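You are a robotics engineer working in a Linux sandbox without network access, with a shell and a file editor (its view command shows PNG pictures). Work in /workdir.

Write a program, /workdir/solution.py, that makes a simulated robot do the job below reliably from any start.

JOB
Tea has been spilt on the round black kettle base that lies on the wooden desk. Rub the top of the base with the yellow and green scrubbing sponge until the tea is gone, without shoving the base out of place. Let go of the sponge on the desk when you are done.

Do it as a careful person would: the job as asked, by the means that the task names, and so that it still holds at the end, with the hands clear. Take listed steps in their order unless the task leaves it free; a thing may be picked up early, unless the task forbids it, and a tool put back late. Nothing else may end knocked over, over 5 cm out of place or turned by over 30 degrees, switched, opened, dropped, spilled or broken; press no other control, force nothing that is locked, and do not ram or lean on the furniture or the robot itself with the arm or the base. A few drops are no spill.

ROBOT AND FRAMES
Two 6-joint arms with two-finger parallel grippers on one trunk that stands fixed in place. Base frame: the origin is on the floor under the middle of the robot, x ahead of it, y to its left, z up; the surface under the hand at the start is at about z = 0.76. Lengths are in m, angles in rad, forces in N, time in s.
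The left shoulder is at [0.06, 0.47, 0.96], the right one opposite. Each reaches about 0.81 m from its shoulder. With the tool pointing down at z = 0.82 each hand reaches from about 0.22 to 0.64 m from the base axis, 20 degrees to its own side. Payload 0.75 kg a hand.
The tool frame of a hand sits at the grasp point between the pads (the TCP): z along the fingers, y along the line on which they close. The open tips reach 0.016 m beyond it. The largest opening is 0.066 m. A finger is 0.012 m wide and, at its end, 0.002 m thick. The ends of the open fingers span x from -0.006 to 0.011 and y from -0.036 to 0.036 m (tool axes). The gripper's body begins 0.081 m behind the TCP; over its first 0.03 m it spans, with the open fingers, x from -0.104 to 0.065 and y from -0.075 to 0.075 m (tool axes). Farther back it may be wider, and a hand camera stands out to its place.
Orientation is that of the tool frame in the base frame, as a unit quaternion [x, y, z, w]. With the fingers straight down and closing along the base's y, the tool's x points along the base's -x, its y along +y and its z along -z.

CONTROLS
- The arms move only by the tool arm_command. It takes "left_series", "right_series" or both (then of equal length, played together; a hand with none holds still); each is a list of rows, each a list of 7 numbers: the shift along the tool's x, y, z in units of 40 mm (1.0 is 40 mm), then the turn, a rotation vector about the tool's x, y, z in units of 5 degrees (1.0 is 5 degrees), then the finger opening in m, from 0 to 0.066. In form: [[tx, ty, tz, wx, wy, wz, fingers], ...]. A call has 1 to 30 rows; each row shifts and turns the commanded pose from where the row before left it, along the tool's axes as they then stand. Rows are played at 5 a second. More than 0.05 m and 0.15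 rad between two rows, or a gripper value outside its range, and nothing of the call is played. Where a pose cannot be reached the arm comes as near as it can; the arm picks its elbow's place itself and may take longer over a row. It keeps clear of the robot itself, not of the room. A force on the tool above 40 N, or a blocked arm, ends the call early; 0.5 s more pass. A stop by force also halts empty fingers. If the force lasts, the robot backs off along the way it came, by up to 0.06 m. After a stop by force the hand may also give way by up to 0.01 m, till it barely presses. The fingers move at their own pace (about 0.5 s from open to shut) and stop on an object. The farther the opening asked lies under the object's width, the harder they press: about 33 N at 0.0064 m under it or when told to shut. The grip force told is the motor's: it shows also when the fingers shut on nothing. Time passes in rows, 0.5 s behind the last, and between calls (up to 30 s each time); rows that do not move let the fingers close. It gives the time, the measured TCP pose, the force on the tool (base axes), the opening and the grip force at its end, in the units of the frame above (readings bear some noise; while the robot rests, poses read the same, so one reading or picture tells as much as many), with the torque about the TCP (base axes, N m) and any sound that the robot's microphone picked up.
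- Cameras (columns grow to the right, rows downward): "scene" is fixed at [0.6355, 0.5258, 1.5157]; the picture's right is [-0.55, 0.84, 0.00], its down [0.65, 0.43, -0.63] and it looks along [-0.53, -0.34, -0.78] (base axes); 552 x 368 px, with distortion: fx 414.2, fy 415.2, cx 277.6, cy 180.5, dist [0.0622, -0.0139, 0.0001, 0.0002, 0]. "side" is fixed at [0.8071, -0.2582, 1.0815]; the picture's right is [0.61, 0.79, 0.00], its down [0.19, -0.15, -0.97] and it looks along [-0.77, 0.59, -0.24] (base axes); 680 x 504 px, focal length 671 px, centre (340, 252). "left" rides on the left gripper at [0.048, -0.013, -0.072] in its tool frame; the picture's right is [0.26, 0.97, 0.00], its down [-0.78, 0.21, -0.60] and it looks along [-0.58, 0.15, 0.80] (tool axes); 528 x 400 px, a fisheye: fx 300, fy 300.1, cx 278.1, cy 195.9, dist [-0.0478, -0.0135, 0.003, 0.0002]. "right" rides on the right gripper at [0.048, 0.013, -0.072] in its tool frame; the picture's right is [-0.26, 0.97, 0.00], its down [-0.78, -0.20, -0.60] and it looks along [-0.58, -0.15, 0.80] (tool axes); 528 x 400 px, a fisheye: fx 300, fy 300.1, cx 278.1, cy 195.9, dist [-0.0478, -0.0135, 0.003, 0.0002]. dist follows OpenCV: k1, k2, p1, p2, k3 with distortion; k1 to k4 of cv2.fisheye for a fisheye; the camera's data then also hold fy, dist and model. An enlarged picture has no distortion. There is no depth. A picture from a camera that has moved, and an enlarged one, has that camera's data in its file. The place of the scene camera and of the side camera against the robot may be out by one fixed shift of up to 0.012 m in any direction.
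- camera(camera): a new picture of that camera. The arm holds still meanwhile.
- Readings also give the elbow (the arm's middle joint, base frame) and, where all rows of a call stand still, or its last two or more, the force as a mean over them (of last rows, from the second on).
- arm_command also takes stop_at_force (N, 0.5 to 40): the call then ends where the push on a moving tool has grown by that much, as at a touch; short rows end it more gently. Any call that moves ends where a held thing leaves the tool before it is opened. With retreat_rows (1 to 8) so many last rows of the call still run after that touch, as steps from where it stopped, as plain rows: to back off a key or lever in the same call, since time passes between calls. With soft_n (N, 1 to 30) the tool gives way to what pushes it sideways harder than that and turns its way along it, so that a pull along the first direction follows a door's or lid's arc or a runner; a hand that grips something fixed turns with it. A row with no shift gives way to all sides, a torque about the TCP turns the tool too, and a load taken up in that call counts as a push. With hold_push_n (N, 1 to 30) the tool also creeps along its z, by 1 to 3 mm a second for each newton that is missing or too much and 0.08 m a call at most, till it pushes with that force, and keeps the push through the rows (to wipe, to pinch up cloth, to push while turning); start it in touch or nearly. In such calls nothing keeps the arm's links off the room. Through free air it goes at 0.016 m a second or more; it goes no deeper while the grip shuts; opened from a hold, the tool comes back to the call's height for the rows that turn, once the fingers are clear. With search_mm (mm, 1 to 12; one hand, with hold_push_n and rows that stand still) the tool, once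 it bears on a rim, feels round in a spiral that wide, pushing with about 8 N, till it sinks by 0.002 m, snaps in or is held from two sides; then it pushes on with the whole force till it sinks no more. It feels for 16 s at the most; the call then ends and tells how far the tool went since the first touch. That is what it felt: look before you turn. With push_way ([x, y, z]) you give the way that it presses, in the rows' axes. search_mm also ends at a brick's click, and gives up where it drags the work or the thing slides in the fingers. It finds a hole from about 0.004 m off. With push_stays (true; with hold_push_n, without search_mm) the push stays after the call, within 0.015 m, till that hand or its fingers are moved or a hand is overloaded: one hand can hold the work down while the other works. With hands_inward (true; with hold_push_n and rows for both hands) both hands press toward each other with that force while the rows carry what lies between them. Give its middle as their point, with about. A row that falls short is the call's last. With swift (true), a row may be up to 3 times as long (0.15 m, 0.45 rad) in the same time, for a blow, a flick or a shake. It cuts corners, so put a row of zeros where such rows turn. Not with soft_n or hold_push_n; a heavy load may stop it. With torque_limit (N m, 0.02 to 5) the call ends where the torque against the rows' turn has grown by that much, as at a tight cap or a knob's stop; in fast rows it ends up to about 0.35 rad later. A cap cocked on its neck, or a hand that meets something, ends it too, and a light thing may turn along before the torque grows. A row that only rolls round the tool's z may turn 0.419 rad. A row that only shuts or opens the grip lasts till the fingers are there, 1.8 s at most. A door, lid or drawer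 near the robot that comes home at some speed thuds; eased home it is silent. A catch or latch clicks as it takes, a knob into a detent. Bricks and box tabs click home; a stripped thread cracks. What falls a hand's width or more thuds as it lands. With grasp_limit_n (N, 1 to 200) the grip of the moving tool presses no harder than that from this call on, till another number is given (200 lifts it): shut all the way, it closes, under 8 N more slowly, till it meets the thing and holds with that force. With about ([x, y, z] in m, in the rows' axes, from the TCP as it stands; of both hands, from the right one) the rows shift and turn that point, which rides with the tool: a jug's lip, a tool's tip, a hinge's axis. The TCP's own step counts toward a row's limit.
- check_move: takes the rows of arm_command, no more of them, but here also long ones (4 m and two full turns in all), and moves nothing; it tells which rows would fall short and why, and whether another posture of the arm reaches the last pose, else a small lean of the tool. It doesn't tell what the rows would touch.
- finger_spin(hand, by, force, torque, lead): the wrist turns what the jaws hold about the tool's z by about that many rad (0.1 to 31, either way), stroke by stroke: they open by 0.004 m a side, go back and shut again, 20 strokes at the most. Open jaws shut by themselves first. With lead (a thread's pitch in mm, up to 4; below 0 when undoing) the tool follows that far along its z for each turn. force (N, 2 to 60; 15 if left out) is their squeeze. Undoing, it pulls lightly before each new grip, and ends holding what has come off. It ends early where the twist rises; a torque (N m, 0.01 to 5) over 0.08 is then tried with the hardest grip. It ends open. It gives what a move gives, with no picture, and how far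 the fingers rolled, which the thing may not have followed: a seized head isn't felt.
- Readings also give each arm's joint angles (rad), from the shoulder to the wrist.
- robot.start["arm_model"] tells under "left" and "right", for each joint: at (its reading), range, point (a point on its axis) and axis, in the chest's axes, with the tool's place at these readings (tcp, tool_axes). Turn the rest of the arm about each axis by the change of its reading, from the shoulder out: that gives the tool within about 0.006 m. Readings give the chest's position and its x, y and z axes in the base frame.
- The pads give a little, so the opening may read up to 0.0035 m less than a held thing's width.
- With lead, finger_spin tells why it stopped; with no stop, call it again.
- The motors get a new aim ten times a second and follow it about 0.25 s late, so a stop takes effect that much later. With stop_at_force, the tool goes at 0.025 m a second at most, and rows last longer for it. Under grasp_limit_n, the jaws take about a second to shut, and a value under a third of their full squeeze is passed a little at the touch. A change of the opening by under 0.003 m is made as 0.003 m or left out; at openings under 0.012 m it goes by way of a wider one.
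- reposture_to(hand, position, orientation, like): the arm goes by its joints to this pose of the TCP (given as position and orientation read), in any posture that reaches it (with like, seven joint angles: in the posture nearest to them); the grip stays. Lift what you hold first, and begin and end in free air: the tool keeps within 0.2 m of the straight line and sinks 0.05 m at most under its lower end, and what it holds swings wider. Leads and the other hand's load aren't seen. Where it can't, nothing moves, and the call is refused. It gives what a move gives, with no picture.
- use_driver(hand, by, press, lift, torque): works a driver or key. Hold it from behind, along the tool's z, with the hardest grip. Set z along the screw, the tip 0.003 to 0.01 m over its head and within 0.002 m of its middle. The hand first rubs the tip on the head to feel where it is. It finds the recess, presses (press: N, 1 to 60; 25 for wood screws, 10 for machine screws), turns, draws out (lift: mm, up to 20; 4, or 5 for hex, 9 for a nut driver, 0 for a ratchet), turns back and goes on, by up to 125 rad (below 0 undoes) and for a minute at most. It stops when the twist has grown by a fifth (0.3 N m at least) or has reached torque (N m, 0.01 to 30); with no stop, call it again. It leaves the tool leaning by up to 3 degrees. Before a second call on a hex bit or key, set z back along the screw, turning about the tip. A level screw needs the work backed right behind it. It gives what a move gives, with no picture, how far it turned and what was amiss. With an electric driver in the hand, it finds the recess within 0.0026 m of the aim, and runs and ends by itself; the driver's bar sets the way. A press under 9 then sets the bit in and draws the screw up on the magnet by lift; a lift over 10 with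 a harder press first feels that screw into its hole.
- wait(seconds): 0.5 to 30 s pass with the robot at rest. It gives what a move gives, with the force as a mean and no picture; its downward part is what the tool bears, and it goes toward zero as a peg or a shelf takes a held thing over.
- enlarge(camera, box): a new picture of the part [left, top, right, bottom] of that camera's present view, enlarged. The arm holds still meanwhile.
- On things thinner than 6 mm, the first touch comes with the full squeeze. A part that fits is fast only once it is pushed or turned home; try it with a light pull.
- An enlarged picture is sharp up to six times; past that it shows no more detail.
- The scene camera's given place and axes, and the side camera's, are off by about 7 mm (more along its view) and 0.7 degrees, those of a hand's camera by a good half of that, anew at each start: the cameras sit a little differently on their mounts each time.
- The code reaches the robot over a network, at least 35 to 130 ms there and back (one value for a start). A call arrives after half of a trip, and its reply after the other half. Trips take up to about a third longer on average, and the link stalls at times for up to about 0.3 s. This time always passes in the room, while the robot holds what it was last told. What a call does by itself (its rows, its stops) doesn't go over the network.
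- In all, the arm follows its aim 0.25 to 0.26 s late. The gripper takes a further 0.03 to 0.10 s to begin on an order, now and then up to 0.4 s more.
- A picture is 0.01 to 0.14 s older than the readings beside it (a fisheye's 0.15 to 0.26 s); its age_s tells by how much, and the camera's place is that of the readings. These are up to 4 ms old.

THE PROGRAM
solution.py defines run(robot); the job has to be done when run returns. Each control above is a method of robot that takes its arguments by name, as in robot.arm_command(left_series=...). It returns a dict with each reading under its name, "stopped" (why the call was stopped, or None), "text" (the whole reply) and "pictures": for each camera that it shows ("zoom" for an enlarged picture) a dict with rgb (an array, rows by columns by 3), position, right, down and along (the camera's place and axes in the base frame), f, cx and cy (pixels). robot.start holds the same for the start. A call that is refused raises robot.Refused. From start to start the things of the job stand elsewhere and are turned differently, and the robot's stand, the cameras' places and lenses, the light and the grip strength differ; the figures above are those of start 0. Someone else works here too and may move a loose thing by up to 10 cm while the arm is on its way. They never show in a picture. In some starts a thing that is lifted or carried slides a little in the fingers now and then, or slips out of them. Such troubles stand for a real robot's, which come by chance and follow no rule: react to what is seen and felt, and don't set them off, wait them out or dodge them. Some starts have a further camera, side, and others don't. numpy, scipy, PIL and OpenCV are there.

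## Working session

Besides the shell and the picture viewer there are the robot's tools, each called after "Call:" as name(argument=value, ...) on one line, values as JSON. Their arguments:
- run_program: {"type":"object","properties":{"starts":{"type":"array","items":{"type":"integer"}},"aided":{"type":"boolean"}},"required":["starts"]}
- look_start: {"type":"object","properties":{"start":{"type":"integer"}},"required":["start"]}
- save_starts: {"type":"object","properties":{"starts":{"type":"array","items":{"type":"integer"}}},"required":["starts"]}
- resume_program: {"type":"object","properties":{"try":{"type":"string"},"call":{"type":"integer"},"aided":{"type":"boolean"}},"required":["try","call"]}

Start 0 reads:
t: 0.0
left_position: [0.3152, 0.3391, 1.0675]
left_orientation: [0.001, 1.0, 0.003, -0.003]
left_contact_force: [-0.1, 0.0, 0.4]
left_torque: [0.03, 0.02, 0.0]
left_opening: 0.0661
left_finger_force: 0.1
left_joint angles: [0.475, -0.232, 0.0, 1.798, -0.002, 1.587, 0.473]
left_elbow: [0.0499, 0.475, 1.2659]
right_position: [0.2842, 0.0529, 0.9405]
right_orientation: [-0.001, 1.0, -0.006, -0.003]
right_contact_force: [-1.0, -0.7, 0.0]
right_torque: [-0.01, -0.02, 0.01]
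right_opening: 0.0661
right_finger_force: 0.2
right_joint angles: [1.166, 0.925, 0.0, 0.487, 0.002, 1.744, 1.162]
right_elbow: [0.169, -0.2169, 1.0931]
chest position: [0.0, -0.0001, 0.9601]
chest axes: [[1.0, -0.0002, 0.0], [0.0002, 1.0, 0.0], [0.0, 0.0, 1.0]]
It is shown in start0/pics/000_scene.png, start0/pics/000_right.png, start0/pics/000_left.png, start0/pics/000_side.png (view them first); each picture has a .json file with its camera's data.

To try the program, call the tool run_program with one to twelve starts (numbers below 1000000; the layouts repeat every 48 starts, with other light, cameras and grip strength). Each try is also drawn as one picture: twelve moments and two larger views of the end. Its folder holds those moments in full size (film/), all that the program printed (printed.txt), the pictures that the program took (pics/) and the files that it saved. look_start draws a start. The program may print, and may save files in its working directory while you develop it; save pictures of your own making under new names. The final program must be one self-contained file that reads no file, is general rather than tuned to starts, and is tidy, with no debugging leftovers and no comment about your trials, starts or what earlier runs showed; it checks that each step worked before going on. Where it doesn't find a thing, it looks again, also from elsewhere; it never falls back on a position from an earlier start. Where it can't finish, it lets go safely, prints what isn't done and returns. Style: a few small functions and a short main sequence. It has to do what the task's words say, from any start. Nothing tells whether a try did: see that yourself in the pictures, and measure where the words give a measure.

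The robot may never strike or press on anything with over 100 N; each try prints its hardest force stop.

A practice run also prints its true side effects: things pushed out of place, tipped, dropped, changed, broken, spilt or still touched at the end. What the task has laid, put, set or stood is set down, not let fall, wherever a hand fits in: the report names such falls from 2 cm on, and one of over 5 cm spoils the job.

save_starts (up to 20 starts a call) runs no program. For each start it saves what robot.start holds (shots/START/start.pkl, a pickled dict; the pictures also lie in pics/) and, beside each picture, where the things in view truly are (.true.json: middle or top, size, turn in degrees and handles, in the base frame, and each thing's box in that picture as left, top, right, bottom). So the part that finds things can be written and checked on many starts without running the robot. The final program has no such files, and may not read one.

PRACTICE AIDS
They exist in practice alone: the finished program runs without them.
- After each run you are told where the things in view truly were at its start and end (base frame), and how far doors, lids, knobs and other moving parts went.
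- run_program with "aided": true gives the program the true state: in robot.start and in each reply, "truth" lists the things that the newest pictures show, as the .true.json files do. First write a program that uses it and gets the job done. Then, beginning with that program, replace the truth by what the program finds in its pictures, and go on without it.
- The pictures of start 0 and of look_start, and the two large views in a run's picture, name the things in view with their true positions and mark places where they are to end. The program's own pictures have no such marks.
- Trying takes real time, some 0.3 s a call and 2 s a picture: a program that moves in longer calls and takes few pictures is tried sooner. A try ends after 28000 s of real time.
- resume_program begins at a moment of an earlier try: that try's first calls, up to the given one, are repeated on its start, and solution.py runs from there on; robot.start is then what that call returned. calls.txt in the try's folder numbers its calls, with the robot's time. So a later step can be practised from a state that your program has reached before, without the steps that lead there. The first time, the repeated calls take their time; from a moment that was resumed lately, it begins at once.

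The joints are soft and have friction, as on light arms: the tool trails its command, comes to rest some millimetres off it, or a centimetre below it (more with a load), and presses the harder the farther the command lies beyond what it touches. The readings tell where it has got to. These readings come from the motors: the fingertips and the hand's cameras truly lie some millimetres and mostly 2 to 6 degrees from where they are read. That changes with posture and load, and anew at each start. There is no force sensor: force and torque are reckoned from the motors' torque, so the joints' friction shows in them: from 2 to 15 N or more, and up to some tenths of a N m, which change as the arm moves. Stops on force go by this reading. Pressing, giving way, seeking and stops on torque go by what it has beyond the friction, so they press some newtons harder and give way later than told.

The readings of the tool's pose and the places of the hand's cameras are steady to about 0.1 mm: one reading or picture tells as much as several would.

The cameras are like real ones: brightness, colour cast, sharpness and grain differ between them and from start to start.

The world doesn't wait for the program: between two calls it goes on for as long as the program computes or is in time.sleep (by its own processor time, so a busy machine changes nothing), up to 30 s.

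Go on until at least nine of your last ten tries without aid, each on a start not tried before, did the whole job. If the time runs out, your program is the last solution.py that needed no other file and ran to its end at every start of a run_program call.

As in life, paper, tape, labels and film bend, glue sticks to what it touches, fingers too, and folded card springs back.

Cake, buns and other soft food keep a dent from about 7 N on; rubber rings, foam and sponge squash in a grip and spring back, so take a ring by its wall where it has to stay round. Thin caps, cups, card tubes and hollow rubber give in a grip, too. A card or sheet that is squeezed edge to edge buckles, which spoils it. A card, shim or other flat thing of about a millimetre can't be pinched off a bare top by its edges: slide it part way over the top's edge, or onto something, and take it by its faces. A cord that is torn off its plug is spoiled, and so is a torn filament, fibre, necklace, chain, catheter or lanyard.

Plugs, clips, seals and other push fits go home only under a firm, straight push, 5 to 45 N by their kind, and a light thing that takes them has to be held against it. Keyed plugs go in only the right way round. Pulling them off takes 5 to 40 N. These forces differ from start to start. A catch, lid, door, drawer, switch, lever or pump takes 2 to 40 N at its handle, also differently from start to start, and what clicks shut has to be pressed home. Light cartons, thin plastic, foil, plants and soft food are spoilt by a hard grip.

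```bash
cd /workdir; ls -la . start0 start0/pics; cat start0/pics/*.json; nproc; python3 -V
```

```text
.:
total 16
drwxr-xr-x  4 agent agent 4096 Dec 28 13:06 .
drwxr-xr-x 22 root  root  4096 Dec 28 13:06 ..
drwxr-xr-x  2 agent agent 4096 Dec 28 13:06 pics
drwxr-xr-x  3 agent agent 4096 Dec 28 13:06 start0

start0:
total 12
drwxr-xr-x 3 agent agent 4096 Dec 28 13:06 .
drwxr-xr-x 4 agent agent 4096 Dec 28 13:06 ..
drwxr-xr-x 2 agent agent 4096 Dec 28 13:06 pics

start0/pics:
total 1464
drwxr-xr-x 2 agent agent   4096 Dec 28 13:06 .
drwxr-xr-x 3 agent agent   4096 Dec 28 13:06 ..
-rw-r--r-- 1 agent agent    268 Jan  1  1970 000_left.json
-rw-r--r-- 1 agent agent 312900 Jan  1  1970 000_left.png
-rw-r--r-- 1 agent agent    274 Jan  1  1970 000_right.json
-rw-r--r-- 1 agent agent 312296 Jan  1  1970 000_right.png
-rw-r--r-- 1 agent agent    274 Jan  1  1970 000_scene.json
-rw-r--r-- 1 agent agent 337096 Jan  1  1970 000_scene.png
-rw-r--r-- 1 agent agent    195 Jan  1  1970 000_side.json
-rw-r--r-- 1 agent agent 501324 Jan  1  1970 000_side.png
{"position": [0.267, 0.3265, 1.14], "right": [-0.2554, 0.9668, 0.0089], "down": [0.7809, 0.2009, 0.5914], "along": [0.57, 0.158, -0.8063], "f": 300.0, "cx": 278.1, "cy": 195.9, "fy": 300.1, "dist": [-0.0478, -0.0135, 0.003, 0.0002], "model": "fisheye", "age_s": 0.209}{"position": [0.2351, 0.0668, 1.012], "right": [0.2536, 0.9672, -0.0133], "down": [0.7804, -0.1965, 0.5937], "along": [0.5716, -0.1608, -0.8046], "f": 300.0, "cx": 278.1, "cy": 195.9, "fy": 300.1, "dist": [-0.0478, -0.0135, 0.003, 0.0002], "model": "fisheye", "age_s": 0.21}{"position": [0.6355, 0.5258, 1.5157], "right": [-0.5467, 0.8374, 0.0], "down": [0.652, 0.4256, -0.6275], "along": [-0.5254, -0.343, -0.7786], "f": 414.2, "cx": 277.6, "cy": 180.5, "fy": 415.2, "dist":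 [0.0622, -0.0139, 0.0001, 0.0002, 0], "model": "radial", "age_s": 0.049}{"position": [0.8071, -0.2582, 1.0815], "right": [0.609, 0.7932, 0.0], "down": [0.19, -0.1459, -0.9709], "along": [-0.7701, 0.5913, -0.2395], "f": 671.4, "cx": 340.0, "cy": 252.0, "age_s": 0.051}2
Python 3.13.15
```

View /workdir/start0/pics/000_scene.png

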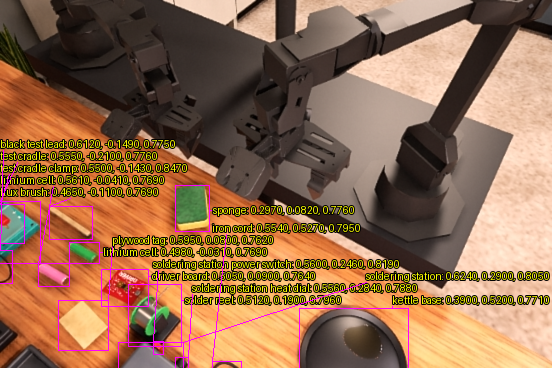

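View /workdir/start0/pics/000_right.png

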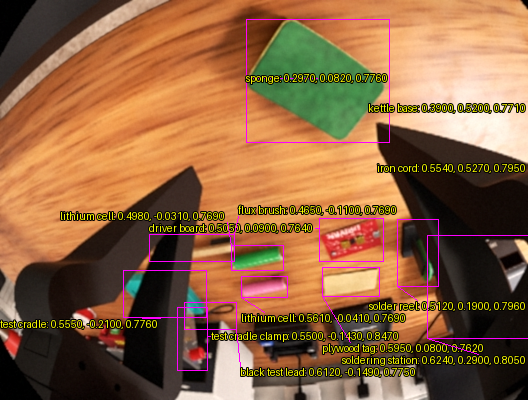

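View /workdir/start0/pics/000_left.png

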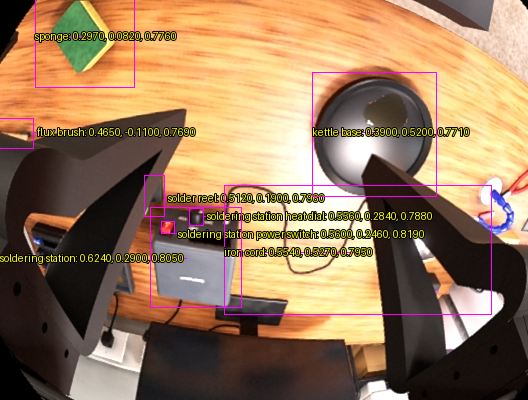

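View /workdir/start0/pics/000_side.png

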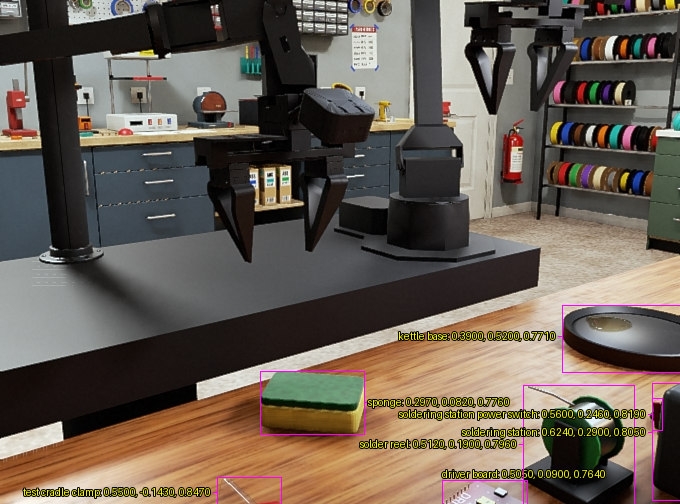

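Call:
save_starts(starts=[0,1,2,3,4,5,6,7,8,9,10,11,12,13,14,15,16,17,18,19])

```text
shots/0: start.pkl, pics/000_scene.true.json, pics/000_right.true.json, pics/000_left.true.json, pics/000_side.true.json
shots/1: start.pkl, pics/000_scene.true.json, pics/000_right.true.json, pics/000_left.true.json, pics/000_side.true.json
shots/2: start.pkl, pics/000_scene.true.json, pics/000_right.true.json, pics/000_left.true.json, pics/000_side.true.json
shots/3: start.pkl, pics/000_scene.true.json, pics/000_right.true.json, pics/000_left.true.json, pics/000_side.true.json
shots/4: start.pkl, pics/000_scene.true.json, pics/000_right.true.json, pics/000_left.true.json, pics/000_side.true.json
shots/5: start.pkl, pics/000_scene.true.json, pics/000_right.true.json, pics/000_left.true.json, pics/000_side.true.json
shots/6: start.pkl, pics/000_scene.true.json, pics/000_right.true.json, pics/000_left.true.json, pics/000_side.true.json
shots/7: start.pkl, pics/000_scene.true.json, pics/000_right.true.json, pics/000_left.true.json, pics/000_side.true.json
shots/8: start.pkl, pics/000_scene.true.json, pics/000_right.true.json, pics/000_left.true.json, pics/000_side.true.json
shots/9: start.pkl, pics/000_scene.true.json, pics/000_right.true.json, pics/000_left.true.json, pics/000_side.true.json
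shots/10: start.pkl, pics/000_scene.true.json, pics/000_right.true.json, pics/000_left.true.json, pics/000_side.true.json
shots/11: start.pkl, pics/000_scene.true.json, pics/000_right.true.json, pics/000_left.true.json, pics/000_side.true.json
shots/12: start.pkl, pics/000_scene.true.json, pics/000_right.true.json, pics/000_left.true.json, pics/000_side.true.json
shots/13: start.pkl, pics/000_scene.true.json, pics/000_right.true.json, pics/000_left.true.json, pics/000_side.true.json
shots/14: start.pkl, pics/000_scene.true.json, pics/000_right.true.json, pics/000_left.true.json, pics/000_side.true.json
shots/15: start.pkl, pics/000_scene.true.json, pics/000_right.true.json, pics/000_left.true.json, pics/000_side.true.json
shots/16: start.pkl, pics/000_scene.true.json, pics/000_right.true.json, pics/000_left.true.json, pics/000_side.true.json
shots/17: start.pkl, pics/000_scene.true.json, pics/000_right.true.json, pics/000_left.true.json, pics/000_side.true.json
shots/18: start.pkl, pics/000_scene.true.json, pics/000_right.true.json, pics/000_left.true.json, pics/000_side.true.json
shots/19: start.pkl, pics/000_scene.true.json, pics/000_right.true.json, pics/000_left.true.json, pics/000_side.true.json
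```

```bash
cd /workdir; ls -R shots | head -40; ls pics; cat shots/0/pics/*true.json | head -c 6000
```

```text
shots:
0
1
10
11
12
13
14
15
16
17
18
19
2
3
4
5
6
7
8
9

shots/0:
pics
start.pkl

shots/0/pics:
000_left.json
000_left.png
000_left.true.json
000_right.json
000_right.png
000_right.true.json
000_scene.json
000_scene.png
000_scene.true.json
000_side.json
000_side.png
000_side.true.json

{"time_s": 0.0, "things": [{"name": "sponge", "centre": [0.297, 0.082, 0.776], "corners": [[0.35, 0.091, 0.763], [0.309, 0.135, 0.777], [0.244, 0.073, 0.789], [0.285, 0.029, 0.777]], "top_z": 0.792, "box": [35, -20, 134, 87]}, {"name": "driver board", "centre": [0.505, 0.09, 0.764], "size": [0.07, 0.05, 0.008], "yaw": -82.0, "tilt": 0, "foot_top_z": [0.76, 0.768]}, {"name": "lithium cell", "centre": [0.498, -0.031, 0.769], "size": [0.065, 0.019, 0.018], "yaw": -85.0, "tilt": 75, "foot_top_z": [0.757, 0.78]}, {"name": "flux brush", "centre": [0.465, -0.11, 0.769], "size": [0.12, 0.011, 0.019], "yaw": -90.0, "tilt": 0, "foot_top_z": [0.76, 0.779], "box": [-6, 118, 33, 148]}, {"name": "solder reel", "centre": [0.512, 0.19, 0.796], "size": [0.07, 0.085, 0.072], "yaw": -90.0, "tilt": 0, "foot_top_z": [0.76, 0.832], "box": [144, 175, 164, 216]}, {"name": "lithium cell", "centre": [0.561, -0.041, 0.769], "size": [0.065, 0.019, 0.018], "yaw": -85.0, "tilt": 60, "foot_top_z": [0.756, 0.782]}, {"name": "test cradle clamp", "centre": [0.55, -0.143, 0.847], "handles": [[0.55, -0.122, 0.875]], "moves": "turns", "axis": [-1.0, 0.0, 0.0], "pivot": [0.55, -0.16, 0.796], "now": 105.0, "shut_open": [0.0, 105.0]}, {"name": "kettle base", "centre": [0.39, 0.52, 0.771], "size": [0.179, 0.179, 0.023], "yaw": -90.0, "tilt": 0, "foot_top_z": [0.76, 0.783], "box": [312, 72, 436, 196]}, {"name": "soldering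 station power switch", "centre": [0.56, 0.246, 0.819], "handles": [[0.556, 0.246, 0.819]], "moves": "turns", "axis": [0.0, 1.0, 0.0], "pivot": [0.563, 0.246, 0.82], "now": -12.0, "shut_open": [-12.0, 12.0], "box": [161, 221, 174, 233]}, {"name": "plywood tag", "centre": [0.595, 0.08, 0.762], "size": [0.08, 0.05, 0.005], "yaw": -96.0, "tilt": 0, "foot_top_z": [0.76, 0.765]}, {"name": "soldering station heat dial", "centre": [0.556, 0.284, 0.788], "handles": [[0.552, 0.284, 0.788]], "moves": "turns", "axis": [1.0, 0.0, 0.0], "pivot": [0.565, 0.284, 0.788], "now": 0.0, "shut_open": [0.0, 180.0], "box": [189, 208, 203, 225]}, {"name": "iron cord", "centre": [0.554, 0.527, 0.795], "corners": [[0.674, 0.465, 0.762], [0.527, 0.747, 0.929], [0.527, 0.747, 0.929], [0.513, 0.333, 0.768]], "top_z": 0.94, "box": [224, 185, 491, 314]}, {"name": "soldering station", "centre": [0.624, 0.29, 0.805], "size": [0.125, 0.143, 0.09], "yaw": -90.0, "tilt": 0, "foot_top_z": [0.76, 0.85], "box": [150, 207, 241, 307]}, {"name": "test cradle", "centre": [0.555, -0.21, 0.776], "size": [0.11, 0.1, 0.032], "yaw": -90.0, "tilt": 0, "foot_top_z": [0.76, 0.792]}, {"name": "black test lead", "centre": [0.612, -0.149, 0.775], "corners": [[0.637, -0.198, 0.78], [0.623, -0.114, 0.762], [0.6, -0.116, 0.768], [0.593, -0.184, 0.8]], "top_z": 0.8}]}{"time_s": 0.0, "things": [{"name": "sponge", "centre": [0.297, 0.082, 0.776], "corners": [[0.35, 0.091, 0.763], [0.309, 0.135, 0.777], [0.244, 0.073, 0.789], [0.285, 0.029, 0.777]], "top_z": 0.792, "box": [246, 19, 389, 142]}, {"name": "driver board", "centre": [0.505, 0.09, 0.764], "size": [0.07, 0.05, 0.008], "yaw": -82.0, "tilt": 0, "foot_top_z": [0.76, 0.768], "box": [319, 218, 383, 261]}, {"name": "lithium cell", "centre": [0.498, -0.031, 0.769], "size": [0.065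, 0.019, 0.018], "yaw": -85.0, "tilt": 75, "foot_top_z": [0.757, 0.78], "box": [231, 245, 283, 270]}, {"name": "flux brush", "centre": [0.465, -0.11, 0.769], "size": [0.12, 0.011, 0.019], "yaw": -90.0, "tilt": 0, "foot_top_z": [0.76, 0.779], "box": [149, 234, 234, 261]}, {"name": "solder reel", "centre": [0.512, 0.19, 0.796], "size": [0.07, 0.085, 0.072], "yaw": -90.0, "tilt": 0, "foot_top_z": [0.76, 0.832], "box": [397, 219, 438, 286]}, {"name": "lithium cell", "centre": [0.561, -0.041, 0.769], "size": [0.065, 0.019, 0.018], "yaw": -85.0, "tilt": 60, "foot_top_z": [0.756, 0.782], "box": [241, 276, 287, 297]}, {"name": "test cradle clamp", "centre": [0.55, -0.143, 0.847], "handles": [[0.55, -0.122, 0.875]], "moves": "turns", "axis": [-1.0, 0.0, 0.0], "pivot": [0.55, -0.16, 0.796], "now": 105.0, "shut_open": [0.0, 105.0], "box": [177, 307, 207, 370]}, {"name": "kettle base", "centre": [0.39, 0.52, 0.771], "size": [0.179, 0.179, 0.023], "yaw": -90.0, "tilt": 0, "foot_top_z": [0.76, 0.783], "box": [538, 51, 591, 169]}, {"name": "soldering station power switch", "centre": [0.56, 0.246, 0.819], "handles": [[0.556, 0.246, 0.819]], "moves": "turns", "axis": [0.0, 1.0, 0.0], "pivot": [0.563, 0.246, 0.82], "now": -12.0, "shut_open": [-12.0, 12.0]}, {"name": "plywood tag", "centre": [0.595, 0.08, 0.762], "size": [0.08, 0.05, 0.005], "yaw": -96.0, "tilt": 0, "foot_top_z": [0.76, 0.765], "box": [322, 267, 379, 296]}, {"name": "soldering station heat dial", "centre": [0.556, 0.284, 0.788], "handles": [[0.552, 0.284, 0.788]], "moves": "turns", "axis": [1.0, 0.0, 0.0], "pivot": [0.565, 0.284, 0.788], "now": 0.0, "shut_open": [0.0, 180.0]}, {"name": "iron cord", "centre": [0.554, 0.527, 0.795], "corners": [[0.674, 0.465, 0.762], [0.527, 0.747, 0.929], [0.527, 0.747, 0.929], [0.513, 0.333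, 0.768]], "top_z": 0.94, "box": [589, 164, 591, 167]}, {"name": "soldering station", "centre": [0.624, 0.29, 0.805], "size": [0.125, 0.143, 0.09], "yaw": -90.0, "tilt": 0, "foot_top_z": [0.76, 0.85], "box": [427, 235, 530, 338]}, {"name": "test cradle", "centre": [0.555, -0.21, 0.776], "size": [0.11, 0.1, 0.032], "yaw": -90.0, "tilt": 0, "foot_top_z": [0.76, 0.792], "box": [123, 270, 206, 317]}, {"name": "black test lead", "centre": [0.612, -0.149, 0.775], "corners": [[0.637, -0.198, 0.78], [0.623, -0.114, 0.762], [0.6, -0.116, 0.768], [0.593, -0.184, 0.8]], "top_z": 0.8, "box": [184, 302, 236, 329]}]}{"time_s": 0.0, "things": [{"name": "sponge", "centre": [0.297, 0.082, 0.776], "corners": [[0.35, 0.091, 0.763], [0.309, 0.135, 0.777], [0.244, 0.073, 0.789], [0.285, 0.029, 0.777]], "top_z": 0.792, "box": [175, 185, 209, 231]}, {"name": "driver board", "centre": [0.505, 0.09, 0.764], "size": [0.07, 0.05, 0.008], "yaw": -82.0, "tilt": 0, "foot_top_z": [0.76, 0.768], "box": [101, 
```

Call:
save_starts(starts=[20,21,22,23,24,25,26,27,28,29,30,31,32,33,34,35,36,37])

```text
shots/20: start.pkl, pics/000_scene.true.json, pics/000_right.true.json, pics/000_left.true.json, pics/000_side.true.json
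shots/21: start.pkl, pics/000_scene.true.json, pics/000_right.true.json, pics/000_left.true.json, pics/000_side.true.json
shots/22: start.pkl, pics/000_scene.true.json, pics/000_right.true.json, pics/000_left.true.json, pics/000_side.true.json
shots/23: start.pkl, pics/000_scene.true.json, pics/000_right.true.json, pics/000_left.true.json, pics/000_side.true.json
shots/24: start.pkl, pics/000_scene.true.json, pics/000_right.true.json, pics/000_left.true.json, pics/000_side.true.json
shots/25: start.pkl, pics/000_scene.true.json, pics/000_right.true.json, pics/000_left.true.json, pics/000_side.true.json
shots/26: start.pkl, pics/000_scene.true.json, pics/000_right.true.json, pics/000_left.true.json, pics/000_side.true.json
shots/27: start.pkl, pics/000_scene.true.json, pics/000_right.true.json, pics/000_left.true.json, pics/000_side.true.json
shots/28: start.pkl, pics/000_scene.true.json, pics/000_right.true.json, pics/000_left.true.json, pics/000_side.true.json
shots/29: start.pkl, pics/000_scene.true.json, pics/000_right.true.json, pics/000_left.true.json, pics/000_side.true.json
shots/30: start.pkl, pics/000_scene.true.json, pics/000_right.true.json, pics/000_left.true.json, pics/000_side.true.json
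shots/31: start.pkl, pics/000_scene.true.json, pics/000_right.true.json, pics/000_left.true.json, pics/000_side.true.json
shots/32: start.pkl, pics/000_scene.true.json, pics/000_right.true.json, pics/000_left.true.json, pics/000_side.true.json
shots/33: start.pkl, pics/000_scene.true.json, pics/000_right.true.json, pics/000_left.true.json, pics/000_side.true.json
shots/34: start.pkl, pics/000_scene.true.json, pics/000_right.true.json, pics/000_left.true.json, pics/000_side.true.json
shots/35: start.pkl, pics/000_scene.true.json, pics/000_right.true.json, pics/000_left.true.json, pics/000_side.true.json
shots/36: start.pkl, pics/000_scene.true.json, pics/000_right.true.json, pics/000_left.true.json, pics/000_side.true.json
shots/37: start.pkl, pics/000_scene.true.json, pics/000_right.true.json, pics/000_left.true.json, pics/000_side.true.json
```

```bash
cd /workdir; cat > show0.py <<'E'
import pickle, json, glob, numpy as np
s=pickle.load(open('shots/0/start.pkl','rb'))
for k,v in s.items():
    if k=='pictures':
        for c,p in v.items(): print(c,{a:(b if a!='rgb' else b.shape) for a,b in p.items()})
    else: print(k,repr(v))
for i in range(20):
    s=pickle.load(open(f'shots/{i}/start.pkl','rb'))
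    th={}
    for f in glob.glob(f'shots/{i}/pics/*.true.json'):
        for t in json.load(open(f))['things']: th[t['name']]=t
    sp=th.get('sponge'); kb=th.get('kettle base')
    print(i,list(s['pictures']),'L',s['left_position'],'R',s['right_position'])
    print('    sponge',sp and (sp['centre'],sp.get('corners'),sp.get('top_z')),'\n    base',kb and (kb['centre'],kb['size'],kb['yaw'],kb['foot_top_z']))
E
python3 show0.py
```

```text
stopped None
text 't: 0.0\nleft_position: [0.3152, 0.3391, 1.0675]\nleft_orientation: [0.001, 1.0, 0.003, -0.003]\nleft_contact_force: [-0.1, 0.0, 0.4]\nleft_torque: [0.03, 0.02, 0.0]\nleft_opening: 0.0661\nleft_finger_force: 0.1\nleft_joint angles: [0.475, -0.232, 0.0, 1.798, -0.002, 1.587, 0.473]\nleft_elbow: [0.0499, 0.475, 1.2659]\nright_position: [0.2842, 0.0529, 0.9405]\nright_orientation: [-0.001, 1.0, -0.006, -0.003]\nright_contact_force: [-1.0, -0.7, 0.0]\nright_torque: [-0.01, -0.02, 0.01]\nright_opening: 0.0661\nright_finger_force: 0.2\nright_joint angles: [1.166, 0.925, 0.0, 0.487, 0.002, 1.744, 1.162]\nright_elbow: [0.169, -0.2169, 1.0931]\nchest position: [0.0, -0.0001, 0.9601]\nchest axes: [[1.0, -0.0002, 0.0], [0.0002, 1.0, 0.0], [0.0, 0.0, 1.0]]'
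t 0.0
left_position [0.3152, 0.3391, 1.0675]
left_orientation [0.001, 1.0, 0.003, -0.003]
left_contact_force [-0.1, 0.0, 0.4]
left_torque [0.03, 0.02, 0.0]
left_opening 0.0661
left_finger_force 0.1
left_joint angles [0.475, -0.232, 0.0, 1.798, -0.002, 1.587, 0.473]
left_elbow [0.0499, 0.475, 1.2659]
right_position [0.2842, 0.0529, 0.9405]
right_orientation [-0.001, 1.0, -0.006, -0.003]
right_contact_force [-1.0, -0.7, 0.0]
right_torque [-0.01, -0.02, 0.01]
right_opening 0.0661
right_finger_force 0.2
right_joint angles [1.166, 0.925, 0.0, 0.487, 0.002, 1.744, 1.162]
right_elbow [0.169, -0.2169, 1.0931]
chest position [0.0, -0.0001, 0.9601]
chest axes [[1.0, -0.0002, 0.0], [0.0002, 1.0, 0.0], [0.0, 0.0, 1.0]]
scene {'position': array([0.6355, 0.5258, 1.5157]), 'right': array([-0.5467,  0.8374,  0.    ]), 'down': array([ 0.652 ,  0.4256, -0.6275]), 'along': array([-0.5254, -0.343 , -0.7786]), 'f': 414.2, 'cx': 277.6, 'cy': 180.5, 'fy': 415.2, 'dist': array([ 0.0622, -0.0139,  0.0001,  0.0002,  0.    ]), 'model': 'radial', 'age_s': 0.049, 'rgb': (368, 552, 3)}
right {'position': array([0.2351, 0.0668, 1.012 ]), 'right': array([ 0.2536,  0.9672, -0.0133]), 'down': array([ 0.7804, -0.1965,  0.5937]), 'along': array([ 0.5716, -0.1608, -0.8046]), 'f': 300.0, 'cx': 278.1, 'cy': 195.9, 'fy': 300.1, 'dist': array([-0.0478, -0.0135,  0.003 ,  0.0002]), 'model': 'fisheye', 'age_s': 0.21, 'rgb': (400, 528, 3)}
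left {'position': array([0.267 , 0.3265, 1.14  ]), 'right': array([-0.2554,  0.9668,  0.0089]), 'down': array([0.7809, 0.2009, 0.5914]), 'along': array([ 0.57  ,  0.158 , -0.8063]), 'f': 300.0, 'cx': 278.1, 'cy': 195.9, 'fy': 300.1, 'dist': array([-0.0478, -0.0135,  0.003 ,  0.0002]), 'model': 'fisheye', 'age_s': 0.209, 'rgb': (400, 528, 3)}
side {'position': array([ 0.8071, -0.2582,  1.0815]), 'right': array([0.609 , 0.7932, 0.    ]), 'down': array([ 0.19  , -0.1459, -0.9709]), 'along': array([-0.7701,  0.5913, -0.2395]), 'f': 671.4, 'cx': 340.0, 'cy': 252.0, 'age_s': 0.051, 'rgb': (504, 680, 3)}
arm_model {'left': {'at': [0.47473, -0.23283, 0.0, 1.79821, -0.00122, 1.5865, 0.47333], 'range': [[-3.05433, 3.05433], [-1.81514, 1.22173], [0.0, 0.0], [0.03491, 3.10669], [-3.05433, 3.05433], [-1.8326, 2.19911], [-3.05433, 3.05433]], 'point': [[0.06, 0.47, -0.048], [0.06, 0.47, 0.0], [0.06, 0.47, 0.0], [0.05, 0.4752, 0.3056], [0.2278, 0.3837, 0.3067], [0.3168, 0.338, 0.3073], [0.3159, 0.3386, 0.2025]], 'axis': [[0.0, 0.0, -1.0], [0.4571, 0.8894, 0.0], [0.0, 0.0, 0.0], [0.4571, 0.8894, 0.0], [-0.8894, 0.4571, -0.0055], [0.4571, 0.8894, 0.0012], [0.0085, -0.0058, 0.9999]], 'slides': [False, False, False, False, False, False, False], 'tcp': [0.3151, 0.3392, 0.1076], 'tool_axes': [[-1.0, 0.0007, 0.0077], [0.0007, 1.0, 0.0058], [-0.0077, 0.0058, -1.0]]}, 'right': {'at': [1.16553, 0.92555, 0.0, 0.48625, 0.00122, 1.74428, 1.16256], 'range': [[-3.05433, 3.05433], [-1.81514, 1.22173], [0.0, 0.0], [0.03491, 3.10669], [-3.05433, 3.05433], [-1.8326, 2.19911], [-3.05433, 3.05433]], 'point': [[0.06, -0.47, -0.0481], [0.06, -0.47, 0.0], [0.06, -0.47, 0.0], [0.1686, -0.2168, 0.1328], [0.2465, -0.0353, 0.1645], [0.2854, 0.0554, 0.1803], [0.2847, 0.0541, 0.0756]], 'axis': [[0.0, 0.0, 1.0], [-0.919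, 0.3943, 0.0], [0.0, 0.0, 0.0], [-0.919, 0.3943, 0.0], [0.3893, 0.9074, 0.1583], [-0.919, 0.3941, 0.0012], [-0.0068, -0.0128, -0.9999]], 'slides': [False, False, False, False, False, False, False], 'tcp': [0.2842, 0.0528, -0.0194], 'tool_axes': [[-1.0, -0.0023, 0.006], [-0.0024, 0.9999, -0.0128], [-0.006, -0.0128, -0.9999]]}}
0 ['scene', 'right', 'left', 'side'] L [0.3152, 0.3391, 1.0675] R [0.2842, 0.0529, 0.9405]
    sponge ([0.297, 0.082, 0.776], [[0.35, 0.091, 0.763], [0.309, 0.135, 0.777], [0.244, 0.073, 0.789], [0.285, 0.029, 0.777]], 0.792) 
    base ([0.39, 0.52, 0.771], [0.179, 0.179, 0.023], -90.0, [0.76, 0.783])
1 ['scene', 'right', 'left', 'side'] L [0.3484, 0.2323, 1.0304] R [0.3372, -0.1075, 0.992]
    sponge ([0.381, -0.045, 0.776], [[0.431, -0.026, 0.763], [0.344, -0.006, 0.763], [0.331, -0.064, 0.777], [0.418, -0.084, 0.789]], 0.792) 
    base ([0.39, 0.17, 0.771], [0.179, 0.179, 0.023], -90.0, [0.76, 0.783])
2 ['scene', 'right', 'left', 'side'] L [0.3692, 0.1964, 1.0075] R [0.3266, -0.1374, 1.0499]
    sponge ([0.288, -0.133, 0.776], [[0.327, -0.096, 0.789], [0.269, -0.083, 0.777], [0.248, -0.17, 0.763], [0.307, -0.184, 0.777]], 0.792) 
    base ([0.39, 0.17, 0.771], [0.179, 0.179, 0.023], -90.0, [0.76, 0.783])
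3 ['scene', 'right', 'left', 'side'] L [0.4187, 0.276, 0.9844] R [0.3525, -0.0362, 1.032]
    sponge ([0.29, 0.03, 0.776], [[0.335, 0.0, 0.763], [0.335, 0.06, 0.763], [0.245, 0.06, 0.789], [0.245, 0.0, 0.763]], 0.792) 
    base ([0.44, 0.12, 0.771], [0.179, 0.179, 0.023], -90.0, [0.76, 0.783])
4 ['scene', 'right', 'left', 'side'] L [0.3698, 0.2636, 0.9951] R [0.2876, -0.038, 1.0695]
    sponge ([0.414, -0.027, 0.776], [[0.462, -0.003, 0.777], [0.373, 0.008, 0.789], [0.366, -0.051, 0.777], [0.455, -0.062, 0.763]], 0.792) 
    base ([0.44, 0.17, 0.771], [0.179, 0.179, 0.023], -90.0, [0.76, 0.783])
5 ['scene', 'right', 'left', 'side'] L [0.3899, 0.2738, 1.0444] R [0.3452, -0.0763, 0.9909]
    sponge ([0.284, -0.046, 0.776], [[0.319, -0.087, 0.763], [0.309, 0.002, 0.777], [0.249, -0.005, 0.763], [0.259, -0.094, 0.763]], 0.792) 
    base ([0.39, 0.12, 0.771], [0.179, 0.179, 0.023], -90.0, [0.76, 0.783])
6 ['scene', 'right', 'left', 'side'] L [0.3728, 0.1894, 1.0089] R [0.3315, -0.1237, 1.0422]
    sponge ([0.383, -0.066, 0.776], [[0.431, -0.091, 0.777], [0.424, -0.031, 0.763], [0.335, -0.041, 0.763], [0.342, -0.101, 0.763]], 0.792) 
    base ([0.39, 0.17, 0.771], [0.179, 0.179, 0.023], -90.0, [0.76, 0.783])
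7 ['scene', 'right', 'left', 'side'] L [0.3527, 0.2739, 1.023] R [0.3472, -0.0682, 0.9755]
    sponge ([0.28, -0.049, 0.776], [[0.33, -0.028, 0.763], [0.242, -0.011, 0.777], [0.23, -0.07, 0.763], [0.319, -0.087, 0.763]], 0.792) 
    base ([0.39, 0.17, 0.771], [0.179, 0.179, 0.023], -90.0, [0.76, 0.783])
8 ['scene', 'right', 'left', 'side'] L [0.333, 0.1204, 0.9817] R [0.3678, -0.1995, 1.0237]
    sponge ([0.285, -0.2, 0.776], [[0.329, -0.231, 0.763], [0.33, -0.171, 0.777], [0.241, -0.169, 0.789], [0.24, -0.229, 0.763]], 0.792) 
    base ([0.44, 0.17, 0.771], [0.179, 0.179, 0.023], -90.0, [0.76, 0.783])
9 ['scene', 'right', 'left', 'side'] L [0.3119, 0.1674, 1.0648] R [0.3296, -0.1294, 1.0353]
    sponge ([0.431, -0.13, 0.776], [[0.484, -0.138, 0.777], [0.418, -0.078, 0.789], [0.378, -0.122, 0.763], [0.444, -0.182, 0.763]], 0.792) 
    base ([0.44, 0.17, 0.771], [0.179, 0.179, 0.023], -90.0, [0.76, 0.783])
10 ['scene', 'right', 'left', 'side'] L [0.3219, 0.1468, 1.0247] R [0.3913, -0.1468, 0.9763]
    sponge ([0.311, -0.174, 0.776], [[0.344, -0.132, 0.789], [0.284, -0.127, 0.777], [0.278, -0.217, 0.763], [0.338, -0.221, 0.777]], 0.792) 
    base ([0.44, 0.17, 0.771], [0.179, 0.179, 0.023], -90.0, [0.76, 0.783])
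11 ['scene', 'right', 'left', 'side'] L [0.3975, 0.1287, 0.9648] R [0.3646, -0.2047, 1.0072]
    sponge ([0.373, -0.135, 0.776], [[0.426, -0.144, 0.777], [0.361, -0.083, 0.763], [0.32, -0.126, 0.777], [0.385, -0.188, 0.789]], 0.792) 
    base ([0.39, 0.07, 0.771], [0.179, 0.179, 0.023], -90.0, [0.76, 0.783])
12 ['scene', 'right', 'left', 'side'] L [0.3821, 0.17, 0.9896] R [0.3761, -0.1825, 0.9815]
    sponge ([0.352, -0.158, 0.776], [[0.395, -0.191, 0.763], [0.366, -0.106, 0.763], [0.309, -0.126, 0.763], [0.338, -0.21, 0.777]], 0.792) 
    base ([0.49, 0.12, 0.771], [0.179, 0.179, 0.023], -90.0, [0.76, 0.783])
13 ['scene', 'right', 'left', 'side'] L [0.3926, 0.2203, 1.0151] R [0.2796, -0.0766, 1.0633]
    sponge ([0.399, -0.05, 0.776], [[0.439, -0.015, 0.777], [0.381, 0.001, 0.763], [0.359, -0.086, 0.763], [0.417, -0.101, 0.763]], 0.792) 
    base ([0.39, 0.12, 0.771], [0.179, 0.179, 0.023], -90.0, [0.76, 0.783])
14 ['scene', 'right', 'left', 'side'] L [0.4006, 0.2318, 0.987] R [0.3924, -0.144, 0.9693]
    sponge ([0.366, -0.042, 0.776], [[0.412, -0.013, 0.777], [0.357, 0.011, 0.763], [0.321, -0.071, 0.763], [0.375, -0.095, 0.763]], 0.792) 
    base ([0.39, 0.12, 0.771], [0.179, 0.179, 0.023], -90.0, [0.76, 0.783])
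15 ['scene', 'right', 'left', 'side'] L [0.3604, 0.2126, 1.0434] R [0.3831, -0.1666, 0.9887]
    sponge ([0.358, -0.091, 0.776], [[0.404, -0.119, 0.763], [0.366, -0.038, 0.763], [0.312, -0.063, 0.763], [0.349, -0.144, 0.777]], 0.792) 
    base ([0.39, 0.12, 0.771], [0.179, 0.179, 0.023], -90.0, [0.76, 0.783])
16 ['scene', 'right', 'left', 'side'] L [0.3463, 0.0735, 1.0157] R [0.3583, -0.2148, 0.9959]
    sponge ([0.334, -0.165, 0.776], [[0.384, -0.146, 0.777], [0.297, -0.126, 0.763], [0.283, -0.184, 0.777], [0.371, -0.205, 0.789]], 0.792) 
    base ([0.44, 0.07, 0.771], [0.179, 0.179, 0.023], -90.0, [0.76, 0.783])
17 ['scene', 'right', 'left', 'side'] L [0.3333, 0.1193, 1.0334] R [0.3935, -0.23, 1.0015]
    sponge ([0.306, -0.206, 0.776], [[0.358, -0.222, 0.789], [0.34, -0.164, 0.777], [0.254, -0.19, 0.763], [0.272, -0.248, 0.777]], 0.792) 
    base ([0.39, 0.12, 0.771], [0.179, 0.179, 0.023], -90.0, [0.76, 0.783])
18 ['scene', 'right', 'left', 'side'] L [0.3983, 0.3055, 1.0506] R [0.2824, -0.065, 1.0443]
    sponge ([0.358, -0.047, 0.776], [[0.409, -0.064, 0.763], [0.393, -0.006, 0.763], [0.307, -0.03, 0.777], [0.323, -0.088, 0.763]], 0.792) 
    base ([0.39, 0.17, 0.771], [0.179, 0.179, 0.023], -90.0, [0.76, 0.783])
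19 ['scene', 'right', 'left', 'side'] L [0.3324, 0.1236, 1.0537] R [0.3826, -0.1692, 0.976]
    sponge ([0.334, -0.169, 0.776], [[0.369, -0.128, 0.763], [0.309, -0.121, 0.777], [0.299, -0.21, 0.789], [0.358, -0.217, 0.763]], 0.792) 
    base ([0.44, 0.17, 0.771], [0.179, 0.179, 0.023], -90.0, [0.76, 0.783])
```

Call:
save_starts(starts=[38,39,40,41,42,43,44,45,46,47,48,49,96,97,144,1000,1001,5002,5003,5004])

```text
shots/38: start.pkl, pics/000_scene.true.json, pics/000_right.true.json, pics/000_left.true.json, pics/000_side.true.json
shots/39: start.pkl, pics/000_scene.true.json, pics/000_right.true.json, pics/000_left.true.json, pics/000_side.true.json
shots/40: start.pkl, pics/000_scene.true.json, pics/000_right.true.json, pics/000_left.true.json, pics/000_side.true.json
shots/41: start.pkl, pics/000_scene.true.json, pics/000_right.true.json, pics/000_left.true.json, pics/000_side.true.json
shots/42: start.pkl, pics/000_scene.true.json, pics/000_right.true.json, pics/000_left.true.json, pics/000_side.true.json
shots/43: start.pkl, pics/000_scene.true.json, pics/000_right.true.json, pics/000_left.true.json, pics/000_side.true.json
shots/44: start.pkl, pics/000_scene.true.json, pics/000_right.true.json, pics/000_left.true.json, pics/000_side.true.json
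shots/45: start.pkl, pics/000_scene.true.json, pics/000_right.true.json, pics/000_left.true.json, pics/000_side.true.json
shots/46: start.pkl, pics/000_scene.true.json, pics/000_right.true.json, pics/000_left.true.json, pics/000_side.true.json
shots/47: start.pkl, pics/000_scene.true.json, pics/000_right.true.json, pics/000_left.true.json, pics/000_side.true.json
shots/48: start.pkl, pics/000_scene.true.json, pics/000_right.true.json, pics/000_left.true.json, pics/000_side.true.json
shots/49: start.pkl, pics/000_scene.true.json, pics/000_right.true.json, pics/000_left.true.json, pics/000_side.true.json
shots/96: start.pkl, pics/000_scene.true.json, pics/000_right.true.json, pics/000_left.true.json, pics/000_side.true.json
shots/97: start.pkl, pics/000_scene.true.json, pics/000_right.true.json, pics/000_left.true.json, pics/000_side.true.json
shots/144: start.pkl, pics/000_scene.true.json, pics/000_right.true.json, pics/000_left.true.json, pics/000_side.true.json
shots/1000: start.pkl, pics/000_scene.true.json, pics/000_right.true.json, pics/000_left.true.json, pics/000_side.true.json
shots/1001: start.pkl, pics/000_scene.true.json, pics/000_right.true.json, pics/000_left.true.json, pics/000_side.true.json
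shots/5002: start.pkl, pics/000_scene.true.json, pics/000_right.true.json, pics/000_left.true.json, pics/000_side.true.json
shots/5003: start.pkl, pics/000_scene.true.json, pics/000_right.true.json, pics/000_left.true.json, pics/000_side.true.json
shots/5004: start.pkl, pics/000_scene.true.json, pics/000_right.true.json, pics/000_left.true.json, pics/000_side.true.json
```

```bash
cd /workdir; mkdir -p my; cat > sheet.py <<'E'
import pickle, sys, numpy as np, cv2
cam=sys.argv[1]; ids=[int(a) for a in sys.argv[4:]]; cols=int(sys.argv[3])
ims=[]
for i in ids:
    s=pickle.load(open(f'shots/{i}/start.pkl','rb'))
    if cam not in s['pictures']: continue
    im=s['pictures'][cam]['rgb'].copy(); im=cv2.resize(im,(480,int(480*im.shape[0]/im.shape[1])),interpolation=cv2.INTER_AREA)
    cv2.putText(im,str(i),(5,25),0,0.9,(0,255,255),2); ims.append(im)
h=max(i.shape[0] for i in ims)
ims=[np.pad(i,((0,h-i.shape[0]),(0,0),(0,0))) for i in ims]
while len(ims)%cols: ims.append(ims[0]*0)
cv2.imwrite(sys.argv[2],np.vstack([np.hstack(ims[i:i+cols]) for i in range(0,len(ims),cols)])[...,::-1])
E
python3 sheet.py scene my/s1.png 4 $(seq 0 15); python3 sheet.py left my/l1.png 4 $(seq 0 11);python3 sheet.py right my/r1.png 4 $(seq 0 11)
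```

```text
(no output)
```

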